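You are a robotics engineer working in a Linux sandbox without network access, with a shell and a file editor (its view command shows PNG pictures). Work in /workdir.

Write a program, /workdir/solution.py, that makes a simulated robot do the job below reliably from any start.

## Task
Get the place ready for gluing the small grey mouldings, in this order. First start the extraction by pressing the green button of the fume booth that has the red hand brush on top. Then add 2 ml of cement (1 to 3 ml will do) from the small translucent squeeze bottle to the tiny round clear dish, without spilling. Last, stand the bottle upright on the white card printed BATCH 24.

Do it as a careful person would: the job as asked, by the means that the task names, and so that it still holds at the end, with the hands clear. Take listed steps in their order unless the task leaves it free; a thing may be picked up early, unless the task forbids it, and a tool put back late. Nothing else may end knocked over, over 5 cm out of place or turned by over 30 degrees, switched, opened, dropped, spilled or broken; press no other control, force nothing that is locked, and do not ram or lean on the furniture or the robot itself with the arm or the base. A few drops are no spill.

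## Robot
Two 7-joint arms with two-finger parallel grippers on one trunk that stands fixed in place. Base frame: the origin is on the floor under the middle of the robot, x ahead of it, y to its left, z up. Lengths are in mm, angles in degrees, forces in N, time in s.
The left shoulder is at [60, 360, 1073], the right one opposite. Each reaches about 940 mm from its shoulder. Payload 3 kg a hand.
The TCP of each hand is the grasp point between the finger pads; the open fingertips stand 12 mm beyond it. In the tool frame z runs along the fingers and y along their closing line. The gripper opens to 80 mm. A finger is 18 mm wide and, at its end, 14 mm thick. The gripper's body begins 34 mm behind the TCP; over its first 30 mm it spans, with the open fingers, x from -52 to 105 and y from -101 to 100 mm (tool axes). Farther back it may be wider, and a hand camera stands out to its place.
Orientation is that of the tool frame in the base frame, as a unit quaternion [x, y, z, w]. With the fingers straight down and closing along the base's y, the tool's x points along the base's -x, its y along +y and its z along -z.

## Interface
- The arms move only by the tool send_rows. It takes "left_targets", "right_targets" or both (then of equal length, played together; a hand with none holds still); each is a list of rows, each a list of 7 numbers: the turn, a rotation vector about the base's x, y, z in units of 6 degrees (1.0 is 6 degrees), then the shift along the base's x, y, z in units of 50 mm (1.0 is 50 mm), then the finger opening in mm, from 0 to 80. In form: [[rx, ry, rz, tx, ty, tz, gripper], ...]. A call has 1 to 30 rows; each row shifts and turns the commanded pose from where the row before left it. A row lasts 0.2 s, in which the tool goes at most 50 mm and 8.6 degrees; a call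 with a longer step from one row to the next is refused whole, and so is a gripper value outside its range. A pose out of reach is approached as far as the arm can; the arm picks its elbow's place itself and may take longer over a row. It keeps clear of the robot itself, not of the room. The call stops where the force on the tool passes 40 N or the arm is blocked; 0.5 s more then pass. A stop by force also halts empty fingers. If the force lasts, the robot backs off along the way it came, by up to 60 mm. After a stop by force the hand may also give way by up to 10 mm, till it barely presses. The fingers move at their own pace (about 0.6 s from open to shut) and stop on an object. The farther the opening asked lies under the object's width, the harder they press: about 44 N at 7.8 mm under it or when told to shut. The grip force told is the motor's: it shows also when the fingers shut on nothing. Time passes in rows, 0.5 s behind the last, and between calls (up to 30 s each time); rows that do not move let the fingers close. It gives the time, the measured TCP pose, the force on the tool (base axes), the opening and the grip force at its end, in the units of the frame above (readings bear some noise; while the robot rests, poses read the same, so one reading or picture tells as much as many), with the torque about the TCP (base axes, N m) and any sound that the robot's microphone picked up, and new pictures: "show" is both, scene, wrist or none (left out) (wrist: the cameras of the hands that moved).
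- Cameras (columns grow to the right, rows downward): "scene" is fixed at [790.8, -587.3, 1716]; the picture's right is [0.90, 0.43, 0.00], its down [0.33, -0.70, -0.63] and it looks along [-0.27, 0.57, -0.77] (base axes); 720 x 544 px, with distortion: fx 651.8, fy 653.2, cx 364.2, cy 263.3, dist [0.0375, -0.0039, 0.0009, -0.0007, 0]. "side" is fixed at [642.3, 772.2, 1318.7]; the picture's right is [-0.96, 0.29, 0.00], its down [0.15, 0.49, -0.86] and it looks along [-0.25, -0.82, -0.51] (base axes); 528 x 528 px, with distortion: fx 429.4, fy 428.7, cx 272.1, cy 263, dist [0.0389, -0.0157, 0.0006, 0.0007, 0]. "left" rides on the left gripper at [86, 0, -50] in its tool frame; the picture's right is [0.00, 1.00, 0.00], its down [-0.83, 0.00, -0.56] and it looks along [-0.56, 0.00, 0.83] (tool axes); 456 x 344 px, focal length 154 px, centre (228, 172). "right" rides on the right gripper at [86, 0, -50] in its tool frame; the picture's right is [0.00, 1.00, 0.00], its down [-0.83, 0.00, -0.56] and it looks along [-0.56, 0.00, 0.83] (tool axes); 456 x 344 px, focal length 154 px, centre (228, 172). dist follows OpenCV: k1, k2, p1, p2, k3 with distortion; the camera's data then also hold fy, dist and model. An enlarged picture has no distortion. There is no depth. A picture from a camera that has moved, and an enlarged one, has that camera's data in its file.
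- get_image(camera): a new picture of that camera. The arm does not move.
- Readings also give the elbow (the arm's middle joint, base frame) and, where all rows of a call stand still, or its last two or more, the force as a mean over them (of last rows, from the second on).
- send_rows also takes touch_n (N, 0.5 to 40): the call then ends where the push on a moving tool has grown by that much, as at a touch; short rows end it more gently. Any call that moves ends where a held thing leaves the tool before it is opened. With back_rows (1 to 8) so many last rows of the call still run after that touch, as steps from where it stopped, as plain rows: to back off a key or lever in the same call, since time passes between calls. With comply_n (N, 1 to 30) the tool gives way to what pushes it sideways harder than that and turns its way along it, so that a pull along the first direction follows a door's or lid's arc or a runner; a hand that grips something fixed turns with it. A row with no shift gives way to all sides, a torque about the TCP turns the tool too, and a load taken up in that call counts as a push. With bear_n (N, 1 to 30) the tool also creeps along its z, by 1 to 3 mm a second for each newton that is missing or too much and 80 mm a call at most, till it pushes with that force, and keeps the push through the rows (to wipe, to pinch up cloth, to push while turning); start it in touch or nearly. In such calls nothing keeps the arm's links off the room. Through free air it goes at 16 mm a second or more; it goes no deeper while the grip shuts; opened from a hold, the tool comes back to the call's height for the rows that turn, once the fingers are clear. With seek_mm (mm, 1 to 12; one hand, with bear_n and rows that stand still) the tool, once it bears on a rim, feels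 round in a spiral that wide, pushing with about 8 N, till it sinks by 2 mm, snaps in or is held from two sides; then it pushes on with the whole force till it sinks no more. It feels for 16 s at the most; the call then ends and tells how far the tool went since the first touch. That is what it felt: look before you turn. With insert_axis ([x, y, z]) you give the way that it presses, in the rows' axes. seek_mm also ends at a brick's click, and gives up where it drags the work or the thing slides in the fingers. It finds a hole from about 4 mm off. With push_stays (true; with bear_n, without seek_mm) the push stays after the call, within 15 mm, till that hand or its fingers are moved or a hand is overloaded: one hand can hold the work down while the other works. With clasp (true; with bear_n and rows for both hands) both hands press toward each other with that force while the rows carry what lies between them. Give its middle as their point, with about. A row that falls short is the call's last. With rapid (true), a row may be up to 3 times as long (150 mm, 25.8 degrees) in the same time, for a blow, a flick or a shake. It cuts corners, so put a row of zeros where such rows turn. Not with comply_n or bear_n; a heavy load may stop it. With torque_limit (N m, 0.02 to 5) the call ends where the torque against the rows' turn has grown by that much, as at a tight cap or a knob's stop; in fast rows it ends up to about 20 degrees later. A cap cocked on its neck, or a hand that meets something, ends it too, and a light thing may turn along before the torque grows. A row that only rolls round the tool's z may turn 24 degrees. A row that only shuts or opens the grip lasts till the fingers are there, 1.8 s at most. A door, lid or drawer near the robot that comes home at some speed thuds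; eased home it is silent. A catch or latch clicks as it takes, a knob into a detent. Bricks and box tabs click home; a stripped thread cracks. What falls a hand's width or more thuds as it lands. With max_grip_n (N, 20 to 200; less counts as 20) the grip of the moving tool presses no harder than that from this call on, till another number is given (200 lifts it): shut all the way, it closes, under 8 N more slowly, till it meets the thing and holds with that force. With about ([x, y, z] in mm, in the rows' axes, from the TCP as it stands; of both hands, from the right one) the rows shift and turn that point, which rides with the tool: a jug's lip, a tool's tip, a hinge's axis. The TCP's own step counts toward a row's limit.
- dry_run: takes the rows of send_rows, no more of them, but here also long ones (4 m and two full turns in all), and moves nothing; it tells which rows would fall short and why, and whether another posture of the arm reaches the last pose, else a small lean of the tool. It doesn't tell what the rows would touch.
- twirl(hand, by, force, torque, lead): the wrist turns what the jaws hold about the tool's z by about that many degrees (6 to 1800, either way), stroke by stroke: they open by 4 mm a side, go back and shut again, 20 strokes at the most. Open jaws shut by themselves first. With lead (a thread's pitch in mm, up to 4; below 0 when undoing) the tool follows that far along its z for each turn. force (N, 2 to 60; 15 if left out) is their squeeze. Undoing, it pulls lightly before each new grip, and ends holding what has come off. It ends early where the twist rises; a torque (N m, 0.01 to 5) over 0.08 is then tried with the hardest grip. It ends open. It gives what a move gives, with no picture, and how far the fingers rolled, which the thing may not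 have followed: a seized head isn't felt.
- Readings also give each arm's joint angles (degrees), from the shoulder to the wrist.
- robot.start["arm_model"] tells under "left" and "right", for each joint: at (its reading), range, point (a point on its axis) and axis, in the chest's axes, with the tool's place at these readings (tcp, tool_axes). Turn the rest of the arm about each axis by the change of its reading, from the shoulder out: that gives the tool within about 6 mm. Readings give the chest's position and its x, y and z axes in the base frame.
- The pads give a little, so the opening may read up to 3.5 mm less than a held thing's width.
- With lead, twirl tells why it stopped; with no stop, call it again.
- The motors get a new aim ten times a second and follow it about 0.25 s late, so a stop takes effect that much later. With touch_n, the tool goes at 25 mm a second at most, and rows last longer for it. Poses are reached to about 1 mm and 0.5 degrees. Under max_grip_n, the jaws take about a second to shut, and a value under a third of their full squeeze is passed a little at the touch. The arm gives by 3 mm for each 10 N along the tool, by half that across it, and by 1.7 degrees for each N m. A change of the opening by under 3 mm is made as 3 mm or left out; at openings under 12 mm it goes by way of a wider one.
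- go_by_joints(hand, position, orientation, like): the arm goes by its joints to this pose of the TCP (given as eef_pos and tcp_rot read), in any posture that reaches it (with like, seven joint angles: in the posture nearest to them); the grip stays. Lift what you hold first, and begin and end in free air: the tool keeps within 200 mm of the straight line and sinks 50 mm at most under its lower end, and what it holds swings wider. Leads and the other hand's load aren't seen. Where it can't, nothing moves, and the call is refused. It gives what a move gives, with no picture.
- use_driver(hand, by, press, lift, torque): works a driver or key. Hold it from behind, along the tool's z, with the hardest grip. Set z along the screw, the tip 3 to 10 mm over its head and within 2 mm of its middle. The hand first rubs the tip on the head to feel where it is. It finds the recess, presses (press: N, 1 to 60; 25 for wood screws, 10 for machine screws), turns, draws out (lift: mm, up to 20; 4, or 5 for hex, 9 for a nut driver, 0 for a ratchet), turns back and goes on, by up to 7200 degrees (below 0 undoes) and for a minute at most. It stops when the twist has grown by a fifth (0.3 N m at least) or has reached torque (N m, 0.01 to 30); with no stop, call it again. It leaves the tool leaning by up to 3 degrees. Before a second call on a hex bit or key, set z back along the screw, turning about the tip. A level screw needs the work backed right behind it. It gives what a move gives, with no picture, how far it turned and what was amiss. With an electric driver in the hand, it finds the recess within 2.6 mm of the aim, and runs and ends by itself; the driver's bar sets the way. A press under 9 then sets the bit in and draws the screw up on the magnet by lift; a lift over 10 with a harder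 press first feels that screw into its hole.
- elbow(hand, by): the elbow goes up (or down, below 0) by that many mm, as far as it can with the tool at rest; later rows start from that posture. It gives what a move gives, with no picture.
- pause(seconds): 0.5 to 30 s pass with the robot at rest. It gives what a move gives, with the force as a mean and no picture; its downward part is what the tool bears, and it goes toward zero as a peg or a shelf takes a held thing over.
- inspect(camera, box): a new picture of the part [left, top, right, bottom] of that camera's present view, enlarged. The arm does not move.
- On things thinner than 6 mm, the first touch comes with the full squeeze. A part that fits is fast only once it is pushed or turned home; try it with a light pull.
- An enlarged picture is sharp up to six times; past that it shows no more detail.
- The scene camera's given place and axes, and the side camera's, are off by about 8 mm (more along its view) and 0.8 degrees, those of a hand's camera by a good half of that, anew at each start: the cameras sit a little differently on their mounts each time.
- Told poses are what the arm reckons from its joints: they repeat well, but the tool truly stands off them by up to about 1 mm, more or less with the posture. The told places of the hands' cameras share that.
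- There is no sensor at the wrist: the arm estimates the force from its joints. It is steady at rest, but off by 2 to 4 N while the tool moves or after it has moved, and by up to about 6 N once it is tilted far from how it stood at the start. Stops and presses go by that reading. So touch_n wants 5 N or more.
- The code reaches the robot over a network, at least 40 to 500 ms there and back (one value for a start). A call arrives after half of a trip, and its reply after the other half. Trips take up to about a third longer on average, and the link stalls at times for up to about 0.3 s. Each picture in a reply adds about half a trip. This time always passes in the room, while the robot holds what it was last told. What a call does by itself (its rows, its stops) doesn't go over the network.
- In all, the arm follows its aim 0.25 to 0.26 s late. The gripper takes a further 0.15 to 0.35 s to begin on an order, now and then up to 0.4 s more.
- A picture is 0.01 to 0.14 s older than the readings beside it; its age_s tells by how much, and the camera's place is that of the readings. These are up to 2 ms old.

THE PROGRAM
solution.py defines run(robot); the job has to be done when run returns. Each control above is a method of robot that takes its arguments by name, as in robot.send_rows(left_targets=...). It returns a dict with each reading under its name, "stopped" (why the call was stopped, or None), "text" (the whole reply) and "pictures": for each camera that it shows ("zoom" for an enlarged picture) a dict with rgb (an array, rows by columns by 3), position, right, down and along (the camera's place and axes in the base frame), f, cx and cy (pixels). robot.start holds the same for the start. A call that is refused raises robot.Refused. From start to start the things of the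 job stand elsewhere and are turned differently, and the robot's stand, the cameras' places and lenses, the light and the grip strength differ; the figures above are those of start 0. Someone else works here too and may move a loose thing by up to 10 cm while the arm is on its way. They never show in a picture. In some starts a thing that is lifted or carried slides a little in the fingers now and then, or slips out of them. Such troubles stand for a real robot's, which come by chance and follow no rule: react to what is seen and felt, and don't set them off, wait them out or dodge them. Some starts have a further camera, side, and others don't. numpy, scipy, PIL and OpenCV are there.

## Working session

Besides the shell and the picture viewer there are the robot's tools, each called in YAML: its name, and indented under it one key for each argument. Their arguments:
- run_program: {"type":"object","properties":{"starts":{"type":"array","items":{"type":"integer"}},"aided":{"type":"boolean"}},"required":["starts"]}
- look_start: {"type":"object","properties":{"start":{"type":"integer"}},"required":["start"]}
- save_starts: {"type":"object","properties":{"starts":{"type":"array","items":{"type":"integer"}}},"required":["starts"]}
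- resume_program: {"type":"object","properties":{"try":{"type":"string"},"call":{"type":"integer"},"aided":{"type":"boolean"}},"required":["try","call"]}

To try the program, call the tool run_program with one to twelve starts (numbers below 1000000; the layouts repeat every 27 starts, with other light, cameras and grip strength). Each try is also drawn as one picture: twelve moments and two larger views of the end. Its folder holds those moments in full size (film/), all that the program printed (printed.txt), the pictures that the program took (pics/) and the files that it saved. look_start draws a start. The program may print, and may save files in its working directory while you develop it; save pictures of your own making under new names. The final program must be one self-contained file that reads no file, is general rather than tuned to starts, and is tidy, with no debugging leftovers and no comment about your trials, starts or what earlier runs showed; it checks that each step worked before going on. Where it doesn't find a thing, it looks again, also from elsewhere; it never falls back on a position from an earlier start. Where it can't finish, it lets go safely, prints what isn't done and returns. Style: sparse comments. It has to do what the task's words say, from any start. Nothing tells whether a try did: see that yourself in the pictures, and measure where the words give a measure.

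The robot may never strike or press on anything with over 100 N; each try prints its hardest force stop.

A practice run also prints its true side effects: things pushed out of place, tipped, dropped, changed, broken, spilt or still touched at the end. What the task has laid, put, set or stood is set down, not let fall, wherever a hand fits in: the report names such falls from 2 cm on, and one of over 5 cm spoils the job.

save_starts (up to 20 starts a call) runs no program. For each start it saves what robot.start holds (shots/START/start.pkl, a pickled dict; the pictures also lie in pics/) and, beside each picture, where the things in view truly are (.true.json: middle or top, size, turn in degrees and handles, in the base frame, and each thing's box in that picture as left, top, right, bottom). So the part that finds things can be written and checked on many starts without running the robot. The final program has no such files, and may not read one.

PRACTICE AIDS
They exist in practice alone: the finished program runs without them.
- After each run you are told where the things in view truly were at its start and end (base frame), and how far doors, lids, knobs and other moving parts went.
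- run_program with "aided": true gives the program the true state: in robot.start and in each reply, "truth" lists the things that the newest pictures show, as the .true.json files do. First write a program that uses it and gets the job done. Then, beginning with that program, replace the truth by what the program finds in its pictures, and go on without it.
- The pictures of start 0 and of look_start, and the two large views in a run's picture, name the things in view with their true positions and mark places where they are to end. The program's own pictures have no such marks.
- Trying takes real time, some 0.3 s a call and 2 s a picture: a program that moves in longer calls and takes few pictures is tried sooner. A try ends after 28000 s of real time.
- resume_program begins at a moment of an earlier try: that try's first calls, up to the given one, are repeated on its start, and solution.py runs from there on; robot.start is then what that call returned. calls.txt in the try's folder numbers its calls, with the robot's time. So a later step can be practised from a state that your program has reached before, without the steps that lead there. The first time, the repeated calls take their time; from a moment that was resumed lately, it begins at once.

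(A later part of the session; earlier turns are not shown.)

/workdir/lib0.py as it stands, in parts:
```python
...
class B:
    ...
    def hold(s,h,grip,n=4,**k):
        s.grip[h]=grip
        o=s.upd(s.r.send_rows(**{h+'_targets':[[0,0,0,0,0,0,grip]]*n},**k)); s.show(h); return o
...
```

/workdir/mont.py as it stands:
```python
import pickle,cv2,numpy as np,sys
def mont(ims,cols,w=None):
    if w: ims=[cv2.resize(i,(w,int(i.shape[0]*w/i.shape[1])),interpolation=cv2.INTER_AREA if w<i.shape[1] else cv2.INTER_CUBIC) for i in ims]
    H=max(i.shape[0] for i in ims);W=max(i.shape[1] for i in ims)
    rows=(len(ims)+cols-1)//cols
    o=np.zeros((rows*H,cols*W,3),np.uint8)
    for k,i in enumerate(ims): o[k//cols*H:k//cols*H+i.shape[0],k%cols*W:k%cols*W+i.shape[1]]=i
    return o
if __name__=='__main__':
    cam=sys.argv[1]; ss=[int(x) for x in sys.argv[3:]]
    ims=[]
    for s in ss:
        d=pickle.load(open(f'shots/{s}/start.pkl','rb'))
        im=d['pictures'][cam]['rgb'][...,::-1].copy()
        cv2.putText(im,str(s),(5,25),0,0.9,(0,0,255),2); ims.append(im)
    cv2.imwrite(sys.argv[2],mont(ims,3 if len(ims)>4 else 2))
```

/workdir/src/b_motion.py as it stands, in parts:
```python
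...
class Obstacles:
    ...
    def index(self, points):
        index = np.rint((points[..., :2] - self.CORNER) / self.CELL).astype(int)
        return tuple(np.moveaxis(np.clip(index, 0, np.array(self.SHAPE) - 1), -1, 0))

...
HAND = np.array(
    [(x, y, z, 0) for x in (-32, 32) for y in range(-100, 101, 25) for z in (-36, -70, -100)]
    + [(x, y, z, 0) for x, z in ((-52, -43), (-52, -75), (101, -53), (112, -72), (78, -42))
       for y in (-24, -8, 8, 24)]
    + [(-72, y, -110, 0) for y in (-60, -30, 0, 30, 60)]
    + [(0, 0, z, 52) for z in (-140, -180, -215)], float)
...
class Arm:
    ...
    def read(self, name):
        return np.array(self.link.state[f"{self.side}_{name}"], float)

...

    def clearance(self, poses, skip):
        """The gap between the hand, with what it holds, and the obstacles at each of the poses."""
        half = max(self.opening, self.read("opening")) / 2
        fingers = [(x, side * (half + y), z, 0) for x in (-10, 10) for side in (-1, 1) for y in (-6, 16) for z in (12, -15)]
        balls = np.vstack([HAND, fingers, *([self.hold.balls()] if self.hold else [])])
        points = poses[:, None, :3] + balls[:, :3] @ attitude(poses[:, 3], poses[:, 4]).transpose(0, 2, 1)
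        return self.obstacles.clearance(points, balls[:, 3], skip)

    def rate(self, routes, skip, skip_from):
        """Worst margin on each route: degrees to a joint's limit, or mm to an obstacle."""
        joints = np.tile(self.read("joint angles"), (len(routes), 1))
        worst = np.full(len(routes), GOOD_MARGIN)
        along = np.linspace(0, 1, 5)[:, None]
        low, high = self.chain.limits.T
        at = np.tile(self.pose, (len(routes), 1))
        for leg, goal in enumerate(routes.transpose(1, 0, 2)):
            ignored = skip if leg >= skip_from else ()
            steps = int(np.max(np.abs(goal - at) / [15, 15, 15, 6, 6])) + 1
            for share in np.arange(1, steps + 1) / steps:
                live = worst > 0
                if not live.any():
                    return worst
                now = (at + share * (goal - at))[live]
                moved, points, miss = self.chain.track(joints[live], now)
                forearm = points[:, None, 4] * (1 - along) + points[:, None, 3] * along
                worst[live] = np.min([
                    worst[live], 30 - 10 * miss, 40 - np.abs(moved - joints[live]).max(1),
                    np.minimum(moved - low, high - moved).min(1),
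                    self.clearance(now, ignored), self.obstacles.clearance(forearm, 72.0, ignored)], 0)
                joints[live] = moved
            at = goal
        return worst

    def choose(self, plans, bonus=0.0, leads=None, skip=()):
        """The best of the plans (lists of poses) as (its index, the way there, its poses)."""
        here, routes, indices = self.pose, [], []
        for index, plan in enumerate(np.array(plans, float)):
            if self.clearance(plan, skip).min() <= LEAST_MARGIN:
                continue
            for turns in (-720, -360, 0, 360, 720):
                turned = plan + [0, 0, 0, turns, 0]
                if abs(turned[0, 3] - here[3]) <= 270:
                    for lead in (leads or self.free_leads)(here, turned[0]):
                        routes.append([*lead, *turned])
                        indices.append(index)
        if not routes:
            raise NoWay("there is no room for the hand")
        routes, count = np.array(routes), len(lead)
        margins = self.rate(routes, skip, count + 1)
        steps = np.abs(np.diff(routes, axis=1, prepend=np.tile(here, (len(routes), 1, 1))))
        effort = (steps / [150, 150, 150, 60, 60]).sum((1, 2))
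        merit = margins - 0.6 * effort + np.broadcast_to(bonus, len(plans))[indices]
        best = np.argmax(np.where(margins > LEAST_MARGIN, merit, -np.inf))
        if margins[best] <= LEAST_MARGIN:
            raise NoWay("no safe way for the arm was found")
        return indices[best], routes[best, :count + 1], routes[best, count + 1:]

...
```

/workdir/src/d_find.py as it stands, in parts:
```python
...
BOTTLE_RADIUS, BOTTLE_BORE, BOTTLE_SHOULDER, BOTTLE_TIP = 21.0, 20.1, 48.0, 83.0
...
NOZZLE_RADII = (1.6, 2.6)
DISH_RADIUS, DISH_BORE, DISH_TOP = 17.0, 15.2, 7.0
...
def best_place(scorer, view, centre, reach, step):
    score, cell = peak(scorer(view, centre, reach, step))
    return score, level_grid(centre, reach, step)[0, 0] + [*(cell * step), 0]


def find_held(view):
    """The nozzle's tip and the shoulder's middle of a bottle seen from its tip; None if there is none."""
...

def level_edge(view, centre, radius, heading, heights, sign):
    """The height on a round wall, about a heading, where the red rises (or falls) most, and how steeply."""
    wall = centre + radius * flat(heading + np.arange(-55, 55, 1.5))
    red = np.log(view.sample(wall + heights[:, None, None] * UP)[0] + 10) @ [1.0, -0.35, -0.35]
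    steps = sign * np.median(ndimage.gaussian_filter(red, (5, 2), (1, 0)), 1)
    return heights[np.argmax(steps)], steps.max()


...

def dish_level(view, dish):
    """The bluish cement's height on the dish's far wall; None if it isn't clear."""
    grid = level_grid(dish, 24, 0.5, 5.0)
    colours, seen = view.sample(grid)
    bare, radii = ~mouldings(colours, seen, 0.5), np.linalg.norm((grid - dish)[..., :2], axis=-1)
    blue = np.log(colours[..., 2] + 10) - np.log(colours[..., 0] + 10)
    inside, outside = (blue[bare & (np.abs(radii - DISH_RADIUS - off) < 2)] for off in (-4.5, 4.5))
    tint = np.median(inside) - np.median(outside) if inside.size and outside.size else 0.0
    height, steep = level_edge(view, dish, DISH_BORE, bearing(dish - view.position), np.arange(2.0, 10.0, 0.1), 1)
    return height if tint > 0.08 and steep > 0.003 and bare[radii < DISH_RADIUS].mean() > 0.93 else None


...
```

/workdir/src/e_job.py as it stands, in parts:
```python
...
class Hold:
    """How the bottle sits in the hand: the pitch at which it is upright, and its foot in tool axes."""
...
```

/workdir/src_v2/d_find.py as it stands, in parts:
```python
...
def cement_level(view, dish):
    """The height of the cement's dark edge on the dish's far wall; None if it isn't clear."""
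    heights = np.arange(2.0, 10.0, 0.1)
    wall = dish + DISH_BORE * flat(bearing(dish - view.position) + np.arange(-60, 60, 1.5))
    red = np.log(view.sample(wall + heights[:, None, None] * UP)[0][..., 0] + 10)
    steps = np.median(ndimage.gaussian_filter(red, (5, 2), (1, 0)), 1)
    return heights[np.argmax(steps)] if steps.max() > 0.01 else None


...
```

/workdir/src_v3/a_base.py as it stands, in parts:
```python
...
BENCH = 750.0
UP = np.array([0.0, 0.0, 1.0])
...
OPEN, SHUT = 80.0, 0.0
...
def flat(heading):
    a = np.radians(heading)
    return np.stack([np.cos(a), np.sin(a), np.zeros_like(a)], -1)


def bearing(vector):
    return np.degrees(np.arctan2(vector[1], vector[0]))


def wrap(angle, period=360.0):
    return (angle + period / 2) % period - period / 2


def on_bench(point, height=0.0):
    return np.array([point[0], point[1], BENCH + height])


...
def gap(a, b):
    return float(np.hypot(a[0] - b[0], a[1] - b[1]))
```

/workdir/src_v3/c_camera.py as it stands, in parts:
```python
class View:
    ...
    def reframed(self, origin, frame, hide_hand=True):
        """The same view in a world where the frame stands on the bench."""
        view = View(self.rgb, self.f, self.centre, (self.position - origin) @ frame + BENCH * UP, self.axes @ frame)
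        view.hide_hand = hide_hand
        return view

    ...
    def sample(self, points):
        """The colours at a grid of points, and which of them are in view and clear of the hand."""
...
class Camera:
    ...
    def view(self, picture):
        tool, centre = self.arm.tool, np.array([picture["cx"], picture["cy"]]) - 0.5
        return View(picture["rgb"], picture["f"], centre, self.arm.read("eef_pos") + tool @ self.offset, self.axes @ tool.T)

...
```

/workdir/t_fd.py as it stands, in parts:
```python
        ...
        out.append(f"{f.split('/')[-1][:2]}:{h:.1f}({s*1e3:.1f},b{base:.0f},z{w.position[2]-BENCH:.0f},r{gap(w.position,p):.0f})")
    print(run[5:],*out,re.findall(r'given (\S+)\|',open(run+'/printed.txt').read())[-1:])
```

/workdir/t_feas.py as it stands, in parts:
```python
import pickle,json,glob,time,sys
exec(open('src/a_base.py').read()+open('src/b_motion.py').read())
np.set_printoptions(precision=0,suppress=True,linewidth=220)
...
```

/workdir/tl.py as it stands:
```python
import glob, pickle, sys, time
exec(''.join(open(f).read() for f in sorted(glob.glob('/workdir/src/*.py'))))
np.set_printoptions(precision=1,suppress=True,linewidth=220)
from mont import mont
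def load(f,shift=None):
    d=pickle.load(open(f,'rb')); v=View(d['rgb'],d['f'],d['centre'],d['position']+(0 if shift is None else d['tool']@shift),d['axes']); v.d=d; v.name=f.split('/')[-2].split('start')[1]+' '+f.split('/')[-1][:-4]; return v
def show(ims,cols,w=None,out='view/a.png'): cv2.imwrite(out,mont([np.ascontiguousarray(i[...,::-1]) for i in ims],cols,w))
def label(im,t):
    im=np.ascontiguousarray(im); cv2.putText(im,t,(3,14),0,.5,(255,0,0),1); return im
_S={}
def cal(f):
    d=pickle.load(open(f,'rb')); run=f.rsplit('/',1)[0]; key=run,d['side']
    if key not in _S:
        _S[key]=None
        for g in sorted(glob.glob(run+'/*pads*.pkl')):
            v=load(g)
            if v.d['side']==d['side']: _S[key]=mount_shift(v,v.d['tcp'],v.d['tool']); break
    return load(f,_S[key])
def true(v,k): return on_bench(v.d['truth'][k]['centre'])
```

```bash
cd /workdir && cat > t_sd2.py <<'EOF'
from tl import *
for run in sorted(sum([glob.glob(f'runs/{a}_*') for a in sys.argv[1:]],[])):
    fs=sorted(glob.glob(run+'/*.pkl'),key=lambda f:int(f.split('/')[-1].split('_')[0]))
    for a,b in zip(fs,fs[1:]):
        if 'hold' in a and 'bottle' in b:
            d,e=load(a).d,load(b).d
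            if d['opening']>60 or not d['truth']['bottle']: continue
            x,y,z=d['tool'].T; hd=bearing([-y[1],y[0]]); pt=np.degrees(np.arctan2(x[2],-z[2]))
            o=np.array(e['truth']['bottle']['centre'])-d['truth']['bottle']['centre']
            print(run[5:],a.split('/')[-1][:2],f"h{hd:.0f} p{pt:.1f} op{d['opening']:.1f} moved {o@flat(hd):.0f} {o@flat(hd+90):.0f} yaw-h {wrap(d['truth']['bottle']['yaw']-hd):.0f}",d['hold'][1])
EOF
python t_sd2.py 027 028 039 045 046 048
```

```text
027_start83 14 h120 p65.8 op40.3 moved 0 0 yaw-h 150 [-35.5   0.5  15.7]
039_start109 31 h180 p66.0 op40.9 moved 1 -1 yaw-h -101 [-34.6  -0.2  16.5]
039_start112 10 h90 p65.6 op40.9 moved -1 0 yaw-h -24 [-34.7   0.1  14.2]
039_start115 29 h165 p66.1 op40.6 moved 0 0 yaw-h -52 [-34.3  -0.   15.5]
039_start137 32 h105 p66.2 op40.9 moved 0 0 yaw-h 157 [-34.5  -0.   15.5]
045_start109 37 h-180 p66.0 op40.9 moved 0 0 yaw-h -100 [-34.2  -0.2  16. ]
045_start112 34 h-105 p66.3 op40.9 moved 1 0 yaw-h -25 [-34.6  -0.1  16.4]
045_start113 37 h135 p65.9 op41.6 moved -1 1 yaw-h -118 [-33.8   0.3  17.2]
045_start137 29 h-105 p66.5 op40.9 moved 1 0 yaw-h 157 [-34.6  -0.1  15.5]
046_start111 31 h105 p65.9 op41.3 moved 0 0 yaw-h 146 [-33.6   0.5  17.8]
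046_start114 10 h75 p65.9 op40.8 moved 0 0 yaw-h 24 [-34.4  -0.2  15.2]
046_start116 34 h-105 p66.1 op41.1 moved 0 0 yaw-h 133 [-35.2   0.2  13.9]
046_start117 10 h-162 p66.1 op40.2 moved -1 0 yaw-h -78 [-51.1  -0.2  25.7]
046_start117 34 h105 p66.0 op40.8 moved 0 0 yaw-h -76 [-34.5  -0.3  16.8]
046_start118 33 h75 p71.7 op40.7 moved -3 0 yaw-h -49 [-37.4  -0.    8.9]
046_start118 57 h-165 p67.1 op40.7 moved 0 0 yaw-h -0 [-34.5  -0.2  15.6]
046_start119 28 h105 p65.9 op41.2 moved 0 0 yaw-h 133 [-33.9  -0.3  13.8]
046_start120 33 h150 p66.3 op41.4 moved 0 0 yaw-h 121 [-34.8  -0.2  16.2]
046_start122 40 h-180 p62.9 op41.0 moved 0 0 yaw-h 176 [-34.3   0.7  17.5]
048_start114 34 h120 p66.3 op41.4 moved 0 0 yaw-h -171 [-35.5   0.1  15.6]
048_start121 09 h45 p65.8 op38.8 moved -1 1 yaw-h 159 [-52.3   0.2  22.9]
048_start121 49 h105 p65.9 op40.9 moved 0 0 yaw-h 155 [-35.5   0.   15.7]
048_start122 30 h-180 p69.6 op41.0 moved -0 -19 yaw-h 176 [-36.8   0.6  13.6]
048_start122 40 h180 p66.3 op40.9 moved 0 0 yaw-h 178 [-33.    0.5  13.2]
048_start123 36 h105 p66.1 op41.5 moved 0 0 yaw-h 10 [-34.5   0.2  14.5]
048_start124 36 h75 p66.3 op41.2 moved 0 0 yaw-h 112 [-33.7  -0.8  15. ]
048_start125 30 h90 p66.0 op40.6 moved -1 -0 yaw-h -26 [-33.9  -0.7  17.7]
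048_start126 33 h180 p71.4 op41.0 moved 2 17 yaw-h 133 [-36.2   0.3  12. ]
048_start126 43 h180 p65.9 op41.6 moved 1 -1 yaw-h 138 [-34.3   0.6  13.3]
048_start127 37 h-180 p70.0 op41.0 moved -3 19 yaw-h -47 [-35.9  -0.2  14.2]
048_start127 47 h180 p66.0 op40.9 moved 0 0 yaw-h -49 [-34.2  -0.1  11.7]
```

```bash
cd /workdir && cat > t_fd2.py <<'EOF'
from tl import *
import re
def centre(w,p,h,r,reach=5):
    s,c=best_place(partial(round_scores,[(h,x) for x in np.atleast_1d(r)]),w,p,reach,.2 if np.max(r)>5 else .08); return s,c
ims=[]
for run in sorted(sum([glob.glob(f'runs/{a}_*') for a in sys.argv[1:]],[])):
    out=[]
    for f in sorted(glob.glob(run+'/*_bottle.pkl'),key=lambda f:int(f.split('/')[-1].split('_')[0]))[1:]:
        v=load(f); p=v.d['place']; base=v.d['truth']['bottle']['foot_top_z'][0]-BENCH
        w=v.reframed(on_bench([0,0],base),np.eye(3))
        if w.position[2]-BENCH>190: continue
        u=flat(bearing(p-w.position))
        hd=bearing(-u)
        # rectified wall strips
        hs=np.arange(-4,56,.1)[::-1]
        wall=p+BOTTLE_BORE*flat(hd+np.arange(-180,180,1.5))
        c=w.sample(wall+hs[:,None,None]*UP)[0]
        ims.append(label(cv2.resize(np.clip((c-c.mean())*2.5+128,0,255).astype(np.uint8),(240,300)),v.name))
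        r=[centre(w,p,*a) for a in ((83,NOZZLE_RADII),(68.5,9.8),(24,BOTTLE_BORE),(1.5,21))]
        out.append(f"{f.split('/')[-1][:2]}: "+' '.join(f"{(c-p)@u:+.1f}({s*10:.0f})" for s,c in r))
    print(run[5:],' | '.join(out))
show(ims[:24],6)
EOF
python t_fd2.py 045 046 048
```

```text
045_start109 06: +0.2(8) -1.5(0) -4.1(0) +2.8(0) | 38: +0.0(8) -0.1(0) -4.6(0) +5.0(0)
045_start112 06: +0.0(9) -0.2(0) +3.2(0) -4.9(0) | 35: -0.0(9) -0.2(0) -0.9(0) +3.2(0)
045_start113 06: -0.1(9) -0.3(0) -2.0(0) +0.8(0) | 38: -0.2(8) -2.9(0) -0.1(0) -5.4(0)
045_start137 06: -0.2(9) -0.5(0) +5.0(0) -0.6(0) | 30: -0.1(9) -0.4(0) -3.0(0) -4.6(0)
046_start111 06: +0.1(7) +1.4(0) -0.8(0) +5.0(0) | 32: -0.1(7) -0.6(0) +5.8(0) -4.6(0)
046_start114 06: -0.1(9) -0.2(0) -3.1(0) +2.9(0) | 11: -0.0(9) -0.5(0) +2.4(0) -2.6(0)
046_start116 06: -0.4(6) +0.1(0) -3.4(0) -0.6(0) | 35: -0.2(6) -1.2(0) +1.3(0) +3.6(0)
046_start117 06: -0.1(9) -0.2(0) -3.8(0) +4.3(0) | 12: -0.2(9) -0.4(0) -1.7(0) -4.1(0) | 35: -0.1(9) +0.2(0) +3.6(0) +4.7(0)
046_start118 06: -0.1(8) -1.4(0) -4.4(0) -1.0(0) | 34: -0.1(8) +0.4(0) -0.7(0) +1.7(0) | 35: -0.1(8) +0.4(0) +3.6(0) +1.6(0) | 58: -0.1(8) -0.3(0) +1.3(0) +2.4(0)
046_start119 06: +0.1(8) +0.2(0) -4.0(0) +0.9(0) | 29: +0.0(8) +1.5(0) -2.7(0) -0.9(0)
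046_start120 06: -0.2(9) -1.6(0) +1.7(0) +0.7(0) | 34: -0.2(9) +0.0(0) +2.7(0) +5.0(0)
046_start122 06: +0.1(8) +0.8(0) -4.2(0) -2.2(0) | 41: -0.0(8) +0.4(0) -5.0(0) -3.6(0)
048_start114 06: -0.2(9) -0.0(0) +2.6(0) +2.0(0) | 35: -0.0(9) +1.8(1) +4.1(0) -2.0(0)
048_start121 06: +0.0(7) +0.8(0) -1.5(0) -1.1(0) | 11: -0.1(7) +0.8(0) -1.6(0) +0.0(0) | 50: -0.2(8) -1.6(0) -2.2(0) +4.1(0)
048_start122 06: +0.1(8) -1.0(0) -0.1(0) -2.7(0) | 31: +0.0(8) -0.2(0) +1.0(0) -1.0(0) | 32: -2.3(8) -2.0(0) +0.9(0) -0.4(0) | 41: -0.1(8) -0.2(0) -3.4(0) -0.3(0)
048_start123 06: +0.0(8) -0.4(0) +2.8(0) +0.5(0) | 37: -0.0(8) +1.9(0) -0.6(0) +2.8(0)
048_start124 06: +0.3(7) +0.3(0) +1.2(0) -2.5(0) | 37: +0.0(9) -0.3(0) -2.5(0) -2.9(0)
048_start125 06: +0.1(8) +0.3(0) -2.7(0) -2.9(0) | 31: -0.1(8) -0.9(0) -4.4(0) +5.0(0)
048_start126 06: -0.1(9) +0.8(0) -4.0(0) +2.5(0) | 34: -0.1(8) -3.7(0) -5.5(0) +2.9(0) | 35: -2.6(8) -1.6(0) +3.0(0) +3.8(0) | 44: -0.0(8) -1.4(1) -5.0(0) +2.0(0)
048_start127 06: +0.1(8) -0.1(0) -0.8(0) -0.3(0) | 38: -0.1(8) +0.1(0) +0.2(0) -5.2(0) | 39: -2.6(8) -2.1(0) -2.2(0) -1.2(0) | 48: -0.1(9) -0.4(1) +1.8(0) +4.4(0)
```

View /workdir/view/a.png

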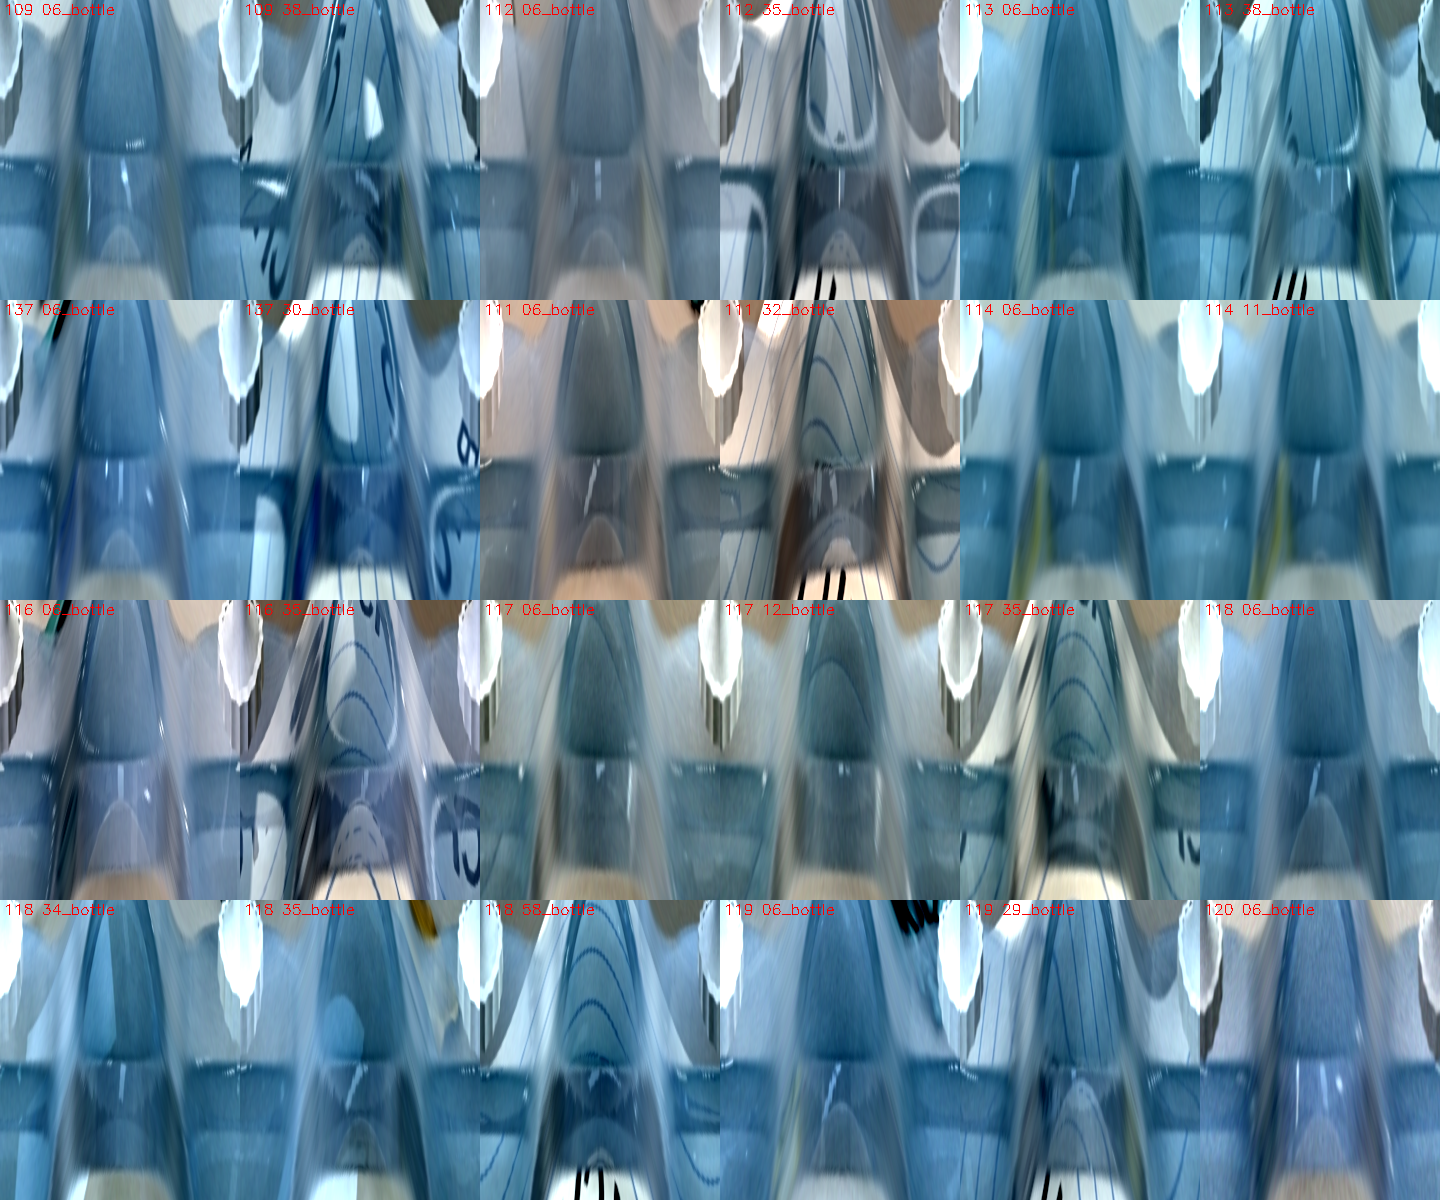

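```bash
cd /workdir && cat > t_fd3.py <<'EOF'
from tl import *
import re
def edge(view, centre, radius, heading, heights, sign, span=50, w=(1,-.35,-.35)):
    wall = centre + radius * flat(heading + np.arange(-span, span, 1.5))
    red = np.log(view.sample(wall + heights[:, None, None] * UP)[0] + 10) @ w
    steps = sign * np.median(ndimage.gaussian_filter(red, (5, 2), (1, 0)), 1)
    return heights[np.argmax(steps)], steps.max()*1e3
for run in sorted(sum([glob.glob(f'runs/{a}_*') for a in sys.argv[1:]],[])):
    out=[];L=[]
    for f in sorted(glob.glob(run+'/*_bottle.pkl'),key=lambda f:int(f.split('/')[-1].split('_')[0]))[1:]:
        v=load(f); p=v.d['place']; base=v.d['truth']['bottle']['foot_top_z'][0]-BENCH
        w=v.reframed(on_bench([0,0],base),np.eye(3))
        if w.position[2]-BENCH>190 or abs(base-v.d['near'][2]+BENCH)>1: continue
        p=best_place(partial(round_scores,[(83,x) for x in NOZZLE_RADII]),w,p,6,.08)[1]
        hd=bearing(p-w.position)
        far=edge(w,p,BOTTLE_BORE,hd,np.arange(8,36,.1),1,w=(1,0,0)); near=edge(w,p,BOTTLE_BORE,hd+180,np.arange(8,44,.1),-1); foot=edge(w,p,21,hd+180,np.arange(-4,5,.1),-1,w=(1,0,0))
        out.append(f"F{far[0]:.1f}({far[1]:.0f}) N{near[0]:.1f}({near[1]:.0f}) B{foot[0]:.1f}({foot[1]:.0f})"); L.append((far[0],far[0]-.4*foot[0]))
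    print(run[5:],' | '.join(out),'ml',np.round((np.array(L[0])-L[-1])*1.27,2),re.findall(r'given (\S+)\|',open(run+'/printed.txt').read())[-1:])
EOF
python t_fd3.py 045 046 048
```

```text
045_start109 F24.4(15) N24.7(3) B4.1(5) | F23.2(15) N23.5(3) B3.9(15) ml [1.5 1.4] ['1.87']
045_start112 F24.0(16) N24.6(3) B3.9(5) | F22.7(20) N23.0(3) B3.7(14) ml [1.6 1.6] ['2.19']
045_start113 F23.7(14) N24.6(3) B3.8(9) | F22.2(15) N23.2(3) B4.1(11) ml [1.9 2.1] ['2.10']
045_start137 F23.9(15) N24.7(3) B3.9(5) | F22.5(17) N23.3(3) B4.0(13) ml [1.8 1.8] ['1.94']
046_start111 F23.9(15) N24.7(3) B3.7(10) | F22.1(20) N22.9(1) B4.0(11) ml [2.3 2.4] ['1.56']
046_start114 F24.6(12) N24.9(2) B4.1(5) | F24.6(12) N25.1(3) B4.2(4) ml [0.  0.1] []
046_start116 F24.6(15) N24.3(3) B3.4(2) | F22.7(14) N22.8(3) B3.6(12) ml [2.4 2.5] ['2.05']
046_start117 F23.6(9) N24.7(3) B4.0(7) | F23.2(10) N24.2(3) B3.5(8) | F23.0(14) N23.9(1) B4.0(14) ml [0.8 0.8] ['1.58']
046_start118 F23.9(16) N24.6(3) B3.7(9) | F23.5(15) N24.0(3) B3.5(9) | F23.4(11) N23.9(3) B3.5(13) | F21.6(12) N23.0(4) B3.7(14) ml [2.9 2.9] ['2.30']
046_start119 F24.3(13) N23.5(3) B2.6(9) | F22.6(17) N22.7(1) B3.2(11) ml [2.2 2.5] ['1.54']
046_start120 F23.9(12) N24.5(2) B3.9(3) | F23.0(17) N28.8(3) B4.0(10) ml [1.1 1.2] ['1.67']
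046_start122 F24.4(13) N25.0(2) B4.1(5) | F15.6(15) N21.1(2) B3.6(13) ml [11.2 10.9] ['2.21']
048_start114 F24.7(13) N25.1(3) B4.1(4) | F22.6(10) N23.8(2) B4.1(10) ml [2.7 2.7] ['1.92/0.33']
048_start121 F24.7(14) N24.8(3) B4.1(8) | F24.6(14) N24.5(3) B3.7(9) | F23.2(19) N23.0(2) B3.7(14) ml [1.9 1.7] ['1.86/2.54']
048_start122 F24.4(14) N25.0(2) B4.0(5) | F22.0(9) N23.1(2) B3.9(17) | F17.9(17) N23.0(3) B3.1(14) ml [8.2 7.8] ['2.24/2.24']
048_start123 F24.4(16) N24.6(4) B4.3(3) | F23.0(15) N23.7(2) B4.0(13) ml [1.8 1.6] ['1.61/1.56']
048_start124 F25.0(12) N23.2(2) B3.0(6) | F23.4(15) N23.4(2) B3.9(12) ml [2.  2.5] ['1.80/2.31']
048_start125 F23.9(16) N24.5(3) B3.3(7) | F22.3(18) N22.8(3) B3.6(13) ml [2.  2.2] ['2.11/1.60']
048_start126 F23.8(14) N24.2(3) B4.0(3) | F22.3(19) N23.2(3) B3.6(20) | F18.2(21) N23.1(3) B3.2(17) ml [7.1 6.7] ['1.86/2.14']
048_start127 F24.5(15) N24.4(3) B4.0(7) | F22.2(11) N22.4(4) B3.6(16) | F22.4(12) N22.8(3) B3.5(10) ml [2.7 2.4] ['2.36/2.76']
```

```bash
cd /workdir && cat > t_hp.py <<'EOF'
from tl import *
for run in sorted(sum([glob.glob(f'runs/{a}*') for a in sys.argv[1:]],[])):
    fs=sorted(glob.glob(run+'/*.pkl'),key=lambda f:int(f.split('/')[-1].split('_')[0])); s=run[5:]+' '; ref=None
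    for f in fs:
        if 'level' in f: s+='L '
        if 'card' in f and ref is not None: break
        if 'hold' not in f: continue
        v=load(f); d=v.d; h=Hold(*d['hold'],0)
        r=find_held(v.reframed(d['tcp']+d['tool']@h.foot,d['tool']@h.axes.T,hide_hand=False))
        if r is None: s+='None '; continue
        tip,sh=(h.foot+(p-BENCH*UP)@h.axes for p in r)
        pitch=np.degrees(np.arctan2(tip[0]-sh[0],sh[2]-tip[2]))
        cam=(v.position-d['tcp'])@d['tool']
        def ang(p): return np.degrees(np.arctan2(p[0]-cam[0],p[2]-cam[2]))
        if d['opening']>60: ref=h,tip,sh,pitch; s+=f"\n  open {h.pitch:.1f} cam {pitch:.1f}: "; continue
        a=[np.radians(ang(p)-ang(q))*np.linalg.norm(q-cam) for p,q in((tip,ref[1]),(sh,ref[2]))]
        s+=f"{a[0]:.1f}/{a[1]:.1f}/{pitch-ref[3]:.1f} "
    print(s)
EOF
python t_hp.py 048 046_start122
```

```text
046_start122 
  open 65.9 cam 65.9: -0.0/-0.1/0.0 -0.0/0.1/-0.2 0.0/0.2/-0.2 -0.0/-0.2/0.4 -0.0/-0.1/0.2 0.0/-0.0/0.1 0.0/-0.0/0.1 L 0.1/0.1/-0.1 L 0.1/0.2/-0.1 L 0.1/0.2/-0.0 L 0.2/0.1/0.0 L 0.2/0.2/0.0 L 0.3/0.2/0.1 L 0.3/0.2/0.1 L -1.9/-0.3/-2.7 -1.9/-0.6/-2.2 -1.9/-0.6/-2.1 -3.3/-1.3/-3.3 -3.3/-1.3/-3.2 -3.3/-1.4/-3.1 
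048_start114 
  open 66.2 cam 66.0: 0.1/0.1/0.0 0.1/-0.0/0.3 0.1/0.0/0.3 0.1/-0.0/0.3 0.1/-0.1/0.4 0.1/0.0/0.2 0.1/0.0/0.1 0.1/-0.1/0.5 0.1/0.1/0.2 0.1/0.1/0.1 L 0.1/0.0/0.2 L 0.1/0.2/0.0 0.1/-0.0/0.4 0.1/0.2/-0.0 0.1/0.2/0.0 0.1/0.1/0.1 0.1/0.2/-0.0 0.1/0.2/-0.0 0.1/0.1/0.2 0.1/0.0/0.4 
048_start121 
  open 65.8 cam 65.3: -2.6/-2.1/0.2 -2.9/-2.2/-0.1 
  open 66.1 cam 65.5: 0.0/0.1/-0.0 0.0/0.0/0.0 0.0/0.0/0.1 0.0/0.0/0.1 0.0/0.1/0.0 0.0/0.0/0.0 0.0/-0.1/0.3 0.0/-0.1/0.3 0.0/-0.1/0.3 L 0.1/-0.6/1.4 L 0.9/1.0/-0.0 L 0.9/1.5/-0.7 0.8/0.7/0.2 0.8/0.8/0.1 0.8/0.7/0.1 0.8/0.7/0.2 L 0.8/0.9/-0.1 L 0.7/0.7/0.0 0.7/0.7/0.1 0.7/0.7/-0.0 1.3/1.3/0.0 1.2/1.3/0.0 1.2/1.4/-0.0 1.2/1.4/-0.1 1.2/1.3/-0.0 1.2/1.3/0.1 
048_start122 
  open 65.8 cam 65.8: 0.0/0.1/-0.1 0.1/0.1/-0.1 0.1/0.2/-0.1 0.1/-0.1/0.3 0.1/0.0/0.1 0.1/0.0/0.1 0.1/0.1/0.1 L 0.2/0.2/-0.1 L -0.8/-1.1/0.4 L 1.7/-0.7/4.1 1.7/-0.4/3.6 1.8/-0.5/3.8 1.7/-0.6/4.1 1.8/-0.5/3.9 1.8/-0.6/4.1 
048_start123 
  open 66.2 cam 66.0: 0.1/0.1/-0.0 0.1/0.1/0.1 0.1/0.1/0.0 0.1/0.1/0.1 0.1/-0.0/0.2 0.1/0.0/0.1 0.1/0.1/0.0 0.1/0.1/0.1 L 0.1/0.2/-0.1 L 0.1/0.2/-0.1 L 0.1/0.2/-0.1 L 0.1/0.1/0.0 0.1/0.2/-0.1 0.1/0.2/-0.2 0.1/0.2/-0.1 0.1/0.1/-0.0 0.1/0.1/-0.0 0.1/0.1/-0.0 0.1/0.0/0.1 0.1/0.1/-0.0 
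048_start124 
  open 65.7 cam 65.2: -0.0/-0.0/0.0 -0.0/-0.1/0.1 -0.0/-0.1/0.2 0.0/-0.1/0.1 0.0/-0.1/0.1 -0.0/-0.1/0.1 L 0.0/0.0/0.0 L 0.0/0.0/-0.0 L 0.0/0.1/0.0 L 0.1/0.0/0.1 L 0.1/-0.0/0.1 0.0/-0.0/0.1 0.1/0.0/0.1 0.1/0.0/0.1 0.1/0.0/0.1 0.1/0.0/0.0 0.1/0.0/0.1 0.1/-0.1/0.3 0.1/-0.2/0.4 
048_start125 
  open 66.1 cam 67.1: 0.3/0.3/0.0 0.3/0.3/-0.0 0.3/0.3/0.0 0.3/0.2/0.2 0.3/0.2/-0.0 0.3/0.3/0.1 0.3/0.6/-0.5 L 0.3/-0.2/1.0 L 0.5/-0.1/1.0 L 0.5/-0.1/1.1 L 0.5/0.5/-0.1 0.5/0.3/0.4 0.5/0.5/-0.0 0.5/0.4/0.1 
048_start126 
  open 65.9 cam 66.4: 0.0/-0.0/0.1 0.1/0.0/0.1 0.1/-0.1/0.3 0.9/-0.7/2.7 1.0/-0.4/2.3 1.0/-0.1/1.8 1.0/-0.2/1.9 L 1.0/-0.2/1.9 L 1.0/-0.1/1.9 L 1.0/-0.1/1.9 L 2.4/0.1/3.9 2.4/-0.1/4.4 2.4/-0.1/4.3 3.0/-0.0/5.1 2.9/0.2/4.8 3.0/0.2/4.9 3.0/0.2/4.9 
048_start127 
  open 66.0 cam 65.6: 0.1/-0.0/0.1 0.1/-0.0/0.1 0.1/-0.0/0.1 0.1/-0.0/0.1 0.1/-0.0/0.1 0.1/0.0/0.0 0.1/-0.0/0.1 0.1/-0.0/0.1 L -0.9/-0.6/-0.5 L -0.9/-0.6/-0.5 L -0.9/-0.6/-0.5 L 0.9/-0.1/1.6 L 0.9/-0.1/1.6 0.9/-0.2/1.8 0.9/-0.1/1.6 0.9/-0.2/1.8 0.9/-0.1/1.7 3.6/0.3/5.9 3.6/0.5/5.5 3.6/0.3/5.7 
```

```bash
cd /workdir && cat > ed.py <<'EOF'
def sub(f,a,b):
    f='src/'+f if not f.endswith('x4.py') else f
    s=open(f).read(); assert s.count(a)==1,(f,a,s.count(a)); open(f,'w').write(s.replace(a,b))
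def span(f,a,b,new):
    f='src/'+f; s=open(f).read(); assert s.count(a)==1,(a,s.count(a)); i=s.index(a); j=s.index(b,i); open(f,'w').write(s[:i]+new+s[j:])
EOF
python - <<'EOF'
from ed import *
f='b_motion.py'
sub(f,'''    def clearance(self, poses, skip):
        """The gap between the hand, with what it holds, and the obstacles at each of the poses."""
        half = max(self.opening, self.read("opening")) / 2
        fingers = [(x, side * (half + y), z, 0) for x in (-10, 10) for side in (-1, 1) for y in (-6, 16) for z in (12, -15)]
        balls = np.vstack([HAND, fingers, *([self.hold.balls()] if self.hold else [])])
        points''','''    def outline(self, opening):
        fingers = [(x, side * (opening / 2 + y), z, 0) for x in (-10, 10) for side in (-1, 1) for y in (-6, 16) for z in (12, -15)]
        return np.vstack([HAND, fingers, *([self.hold.balls()] if self.hold else [])])

    def clearance(self, balls, poses, skip):
        points''')
sub(f,'def rate(self, routes, skip, skip_from)','def rate(self, balls, routes, skip, skip_from)')
sub(f,'self.clearance(now, ignored)','self.clearance(balls, now, ignored)')
sub(f,'leads=None, skip=()):','leads=None, skip=(), opening=OPEN):')
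sub(f,'here, routes, indices = self.pose, [], []','here, balls, routes, indices = self.pose, self.outline(opening), [], []')
sub(f,'self.clearance(plan, skip)','self.clearance(balls, plan, skip)')
sub(f,'self.rate(routes, skip','self.rate(balls, routes, skip')

f='d_find.py'
span(f,'def level_edge(','def dish_level(','''def wall_steps(view, centre, radius, heading, heights):
    """How steeply the red rises with the height on a round wall, about a heading."""
    wall = centre + radius * flat(heading + np.arange(-55, 55, 1.5))
    red = np.log(view.sample(wall + heights[:, None, None] * UP)[0] + 10) @ [1.0, -0.35, -0.35]
    return np.median(ndimage.gaussian_filter(red, (5, 2), (1, 0)), 1)


def fill_level(view, bottle):
    """The cement's height in the bottle, from its surface's near and far edge; None if it isn't clear."""
    heights, away = np.arange(8.0, 38.0, 0.1), bearing(bottle - view.position)
    edges = np.array([wall_steps(view, bottle, BOTTLE_BORE, away, heights),
                      -wall_steps(view, bottle, BOTTLE_BORE, away + 180, heights)])
    both = ndimage.gaussian_filter1d(np.maximum(edges, 0), 6).prod(0)
    edges *= np.abs(heights - heights[np.argmax(both)]) < 1.4
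    return heights[edges.argmax(1)].mean() if edges.max(1).min() > 0.0008 else None


''')
sub(f,'''    height, steep = level_edge(view, dish, DISH_BORE, bearing(dish - view.position), np.arange(2.0, 10.0, 0.1), 1)
    return height if tint > 0.08 and steep > 0.003 and bare[radii < DISH_RADIUS].mean() > 0.93 else None''',
'''    heights = np.arange(2.0, 10.0, 0.1)
    steps = wall_steps(view, dish, DISH_BORE, bearing(dish - view.position), heights)
    clear = tint > 0.08 and steps.max() > 0.003 and bare[radii < DISH_RADIUS].mean() > 0.93
    return heights[np.argmax(steps)] if clear else None''')
EOF
cat > t_fd4.py <<'EOF'
from tl import *
import re
for run in sorted(sum([glob.glob(f'runs/{a}_*') for a in sys.argv[1:]],[])):
    L=[]
    for f in sorted(glob.glob(run+'/*_bottle.pkl'),key=lambda f:int(f.split('/')[-1].split('_')[0]))[1:]:
        v=load(f); p=v.d['place']
        if v.d['score']<.22 or gap(p,v.d['near'])>25: continue
        base=v.d['near'][2]-BENCH
        w=v.reframed(on_bench([0,0],base),np.eye(3))
        L.append((fill_level(w,on_bench(p)) or np.nan,base))
    if L: print(run[5:],' '.join(f"{a:.1f}{'c'*int(b>1)}" for a,b in L),'ml %.2f'%((L[0][0]-L[-1][0])*1.27),re.findall(r'given (\S+)\|',open(run+'/printed.txt').read())[-1:])
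EOF
python t_fd4.py 027 028 039 045 046 048
```

```text
027_start83 23.9 nan 24.2 23.8 24.9 nan ml nan ['1.83/1.9']
028_start110 24.0 nan 23.5 ml 0.70 ['2.32/1.9']
028_start56 23.7 21.6c ml 2.60 ['1.94/1.9']
039_start109 24.8 23.6c ml 1.59 ['1.58/1.45']
039_start112 24.0 24.0 ml 0.06 []
039_start115 24.0 22.9c ml 1.33 ['2.11/1.90']
039_start137 23.7 19.9c ml 4.76 ['2.02/1.90']
045_start109 24.8 23.3c ml 1.90 ['1.87']
045_start112 24.3 22.8c ml 1.97 ['2.19']
045_start113 23.9 22.4c ml 1.84 ['2.10']
045_start137 23.9 22.7c ml 1.59 ['1.94']
046_start111 24.4 22.4c ml 2.60 ['1.56']
046_start114 24.6 24.7 ml -0.19 []
046_start116 23.9 22.5c ml 1.78 ['2.05']
046_start117 24.0 23.6 23.4 23.3c ml 0.89 ['1.58']
046_start118 24.1 23.5 23.6 22.3c ml 2.22 ['2.30']
046_start119 23.9 22.6c ml 1.59 ['1.54']
046_start120 23.9 23.1c ml 1.08 ['1.67']
046_start122 24.9 21.2c ml 4.76 ['2.21']
048_start114 24.5 23.2c ml 1.65 ['1.92/0.33']
048_start121 24.7 24.4 24.4 22.8c ml 2.41 ['1.86/2.54']
048_start122 25.0 22.4c 21.6 22.6c ml 2.98 ['2.24/2.24']
048_start123 24.5 23.2c ml 1.59 ['1.61/1.56']
048_start124 25.0 23.3c ml 2.16 ['1.80/2.31']
048_start125 24.3 22.3c ml 2.60 ['2.11/1.60']
048_start126 23.8 22.6c 21.5 22.4c ml 1.78 ['1.86/2.14']
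048_start127 24.6 22.2c 20.7 22.6c ml 2.54 ['2.36/2.76']
```

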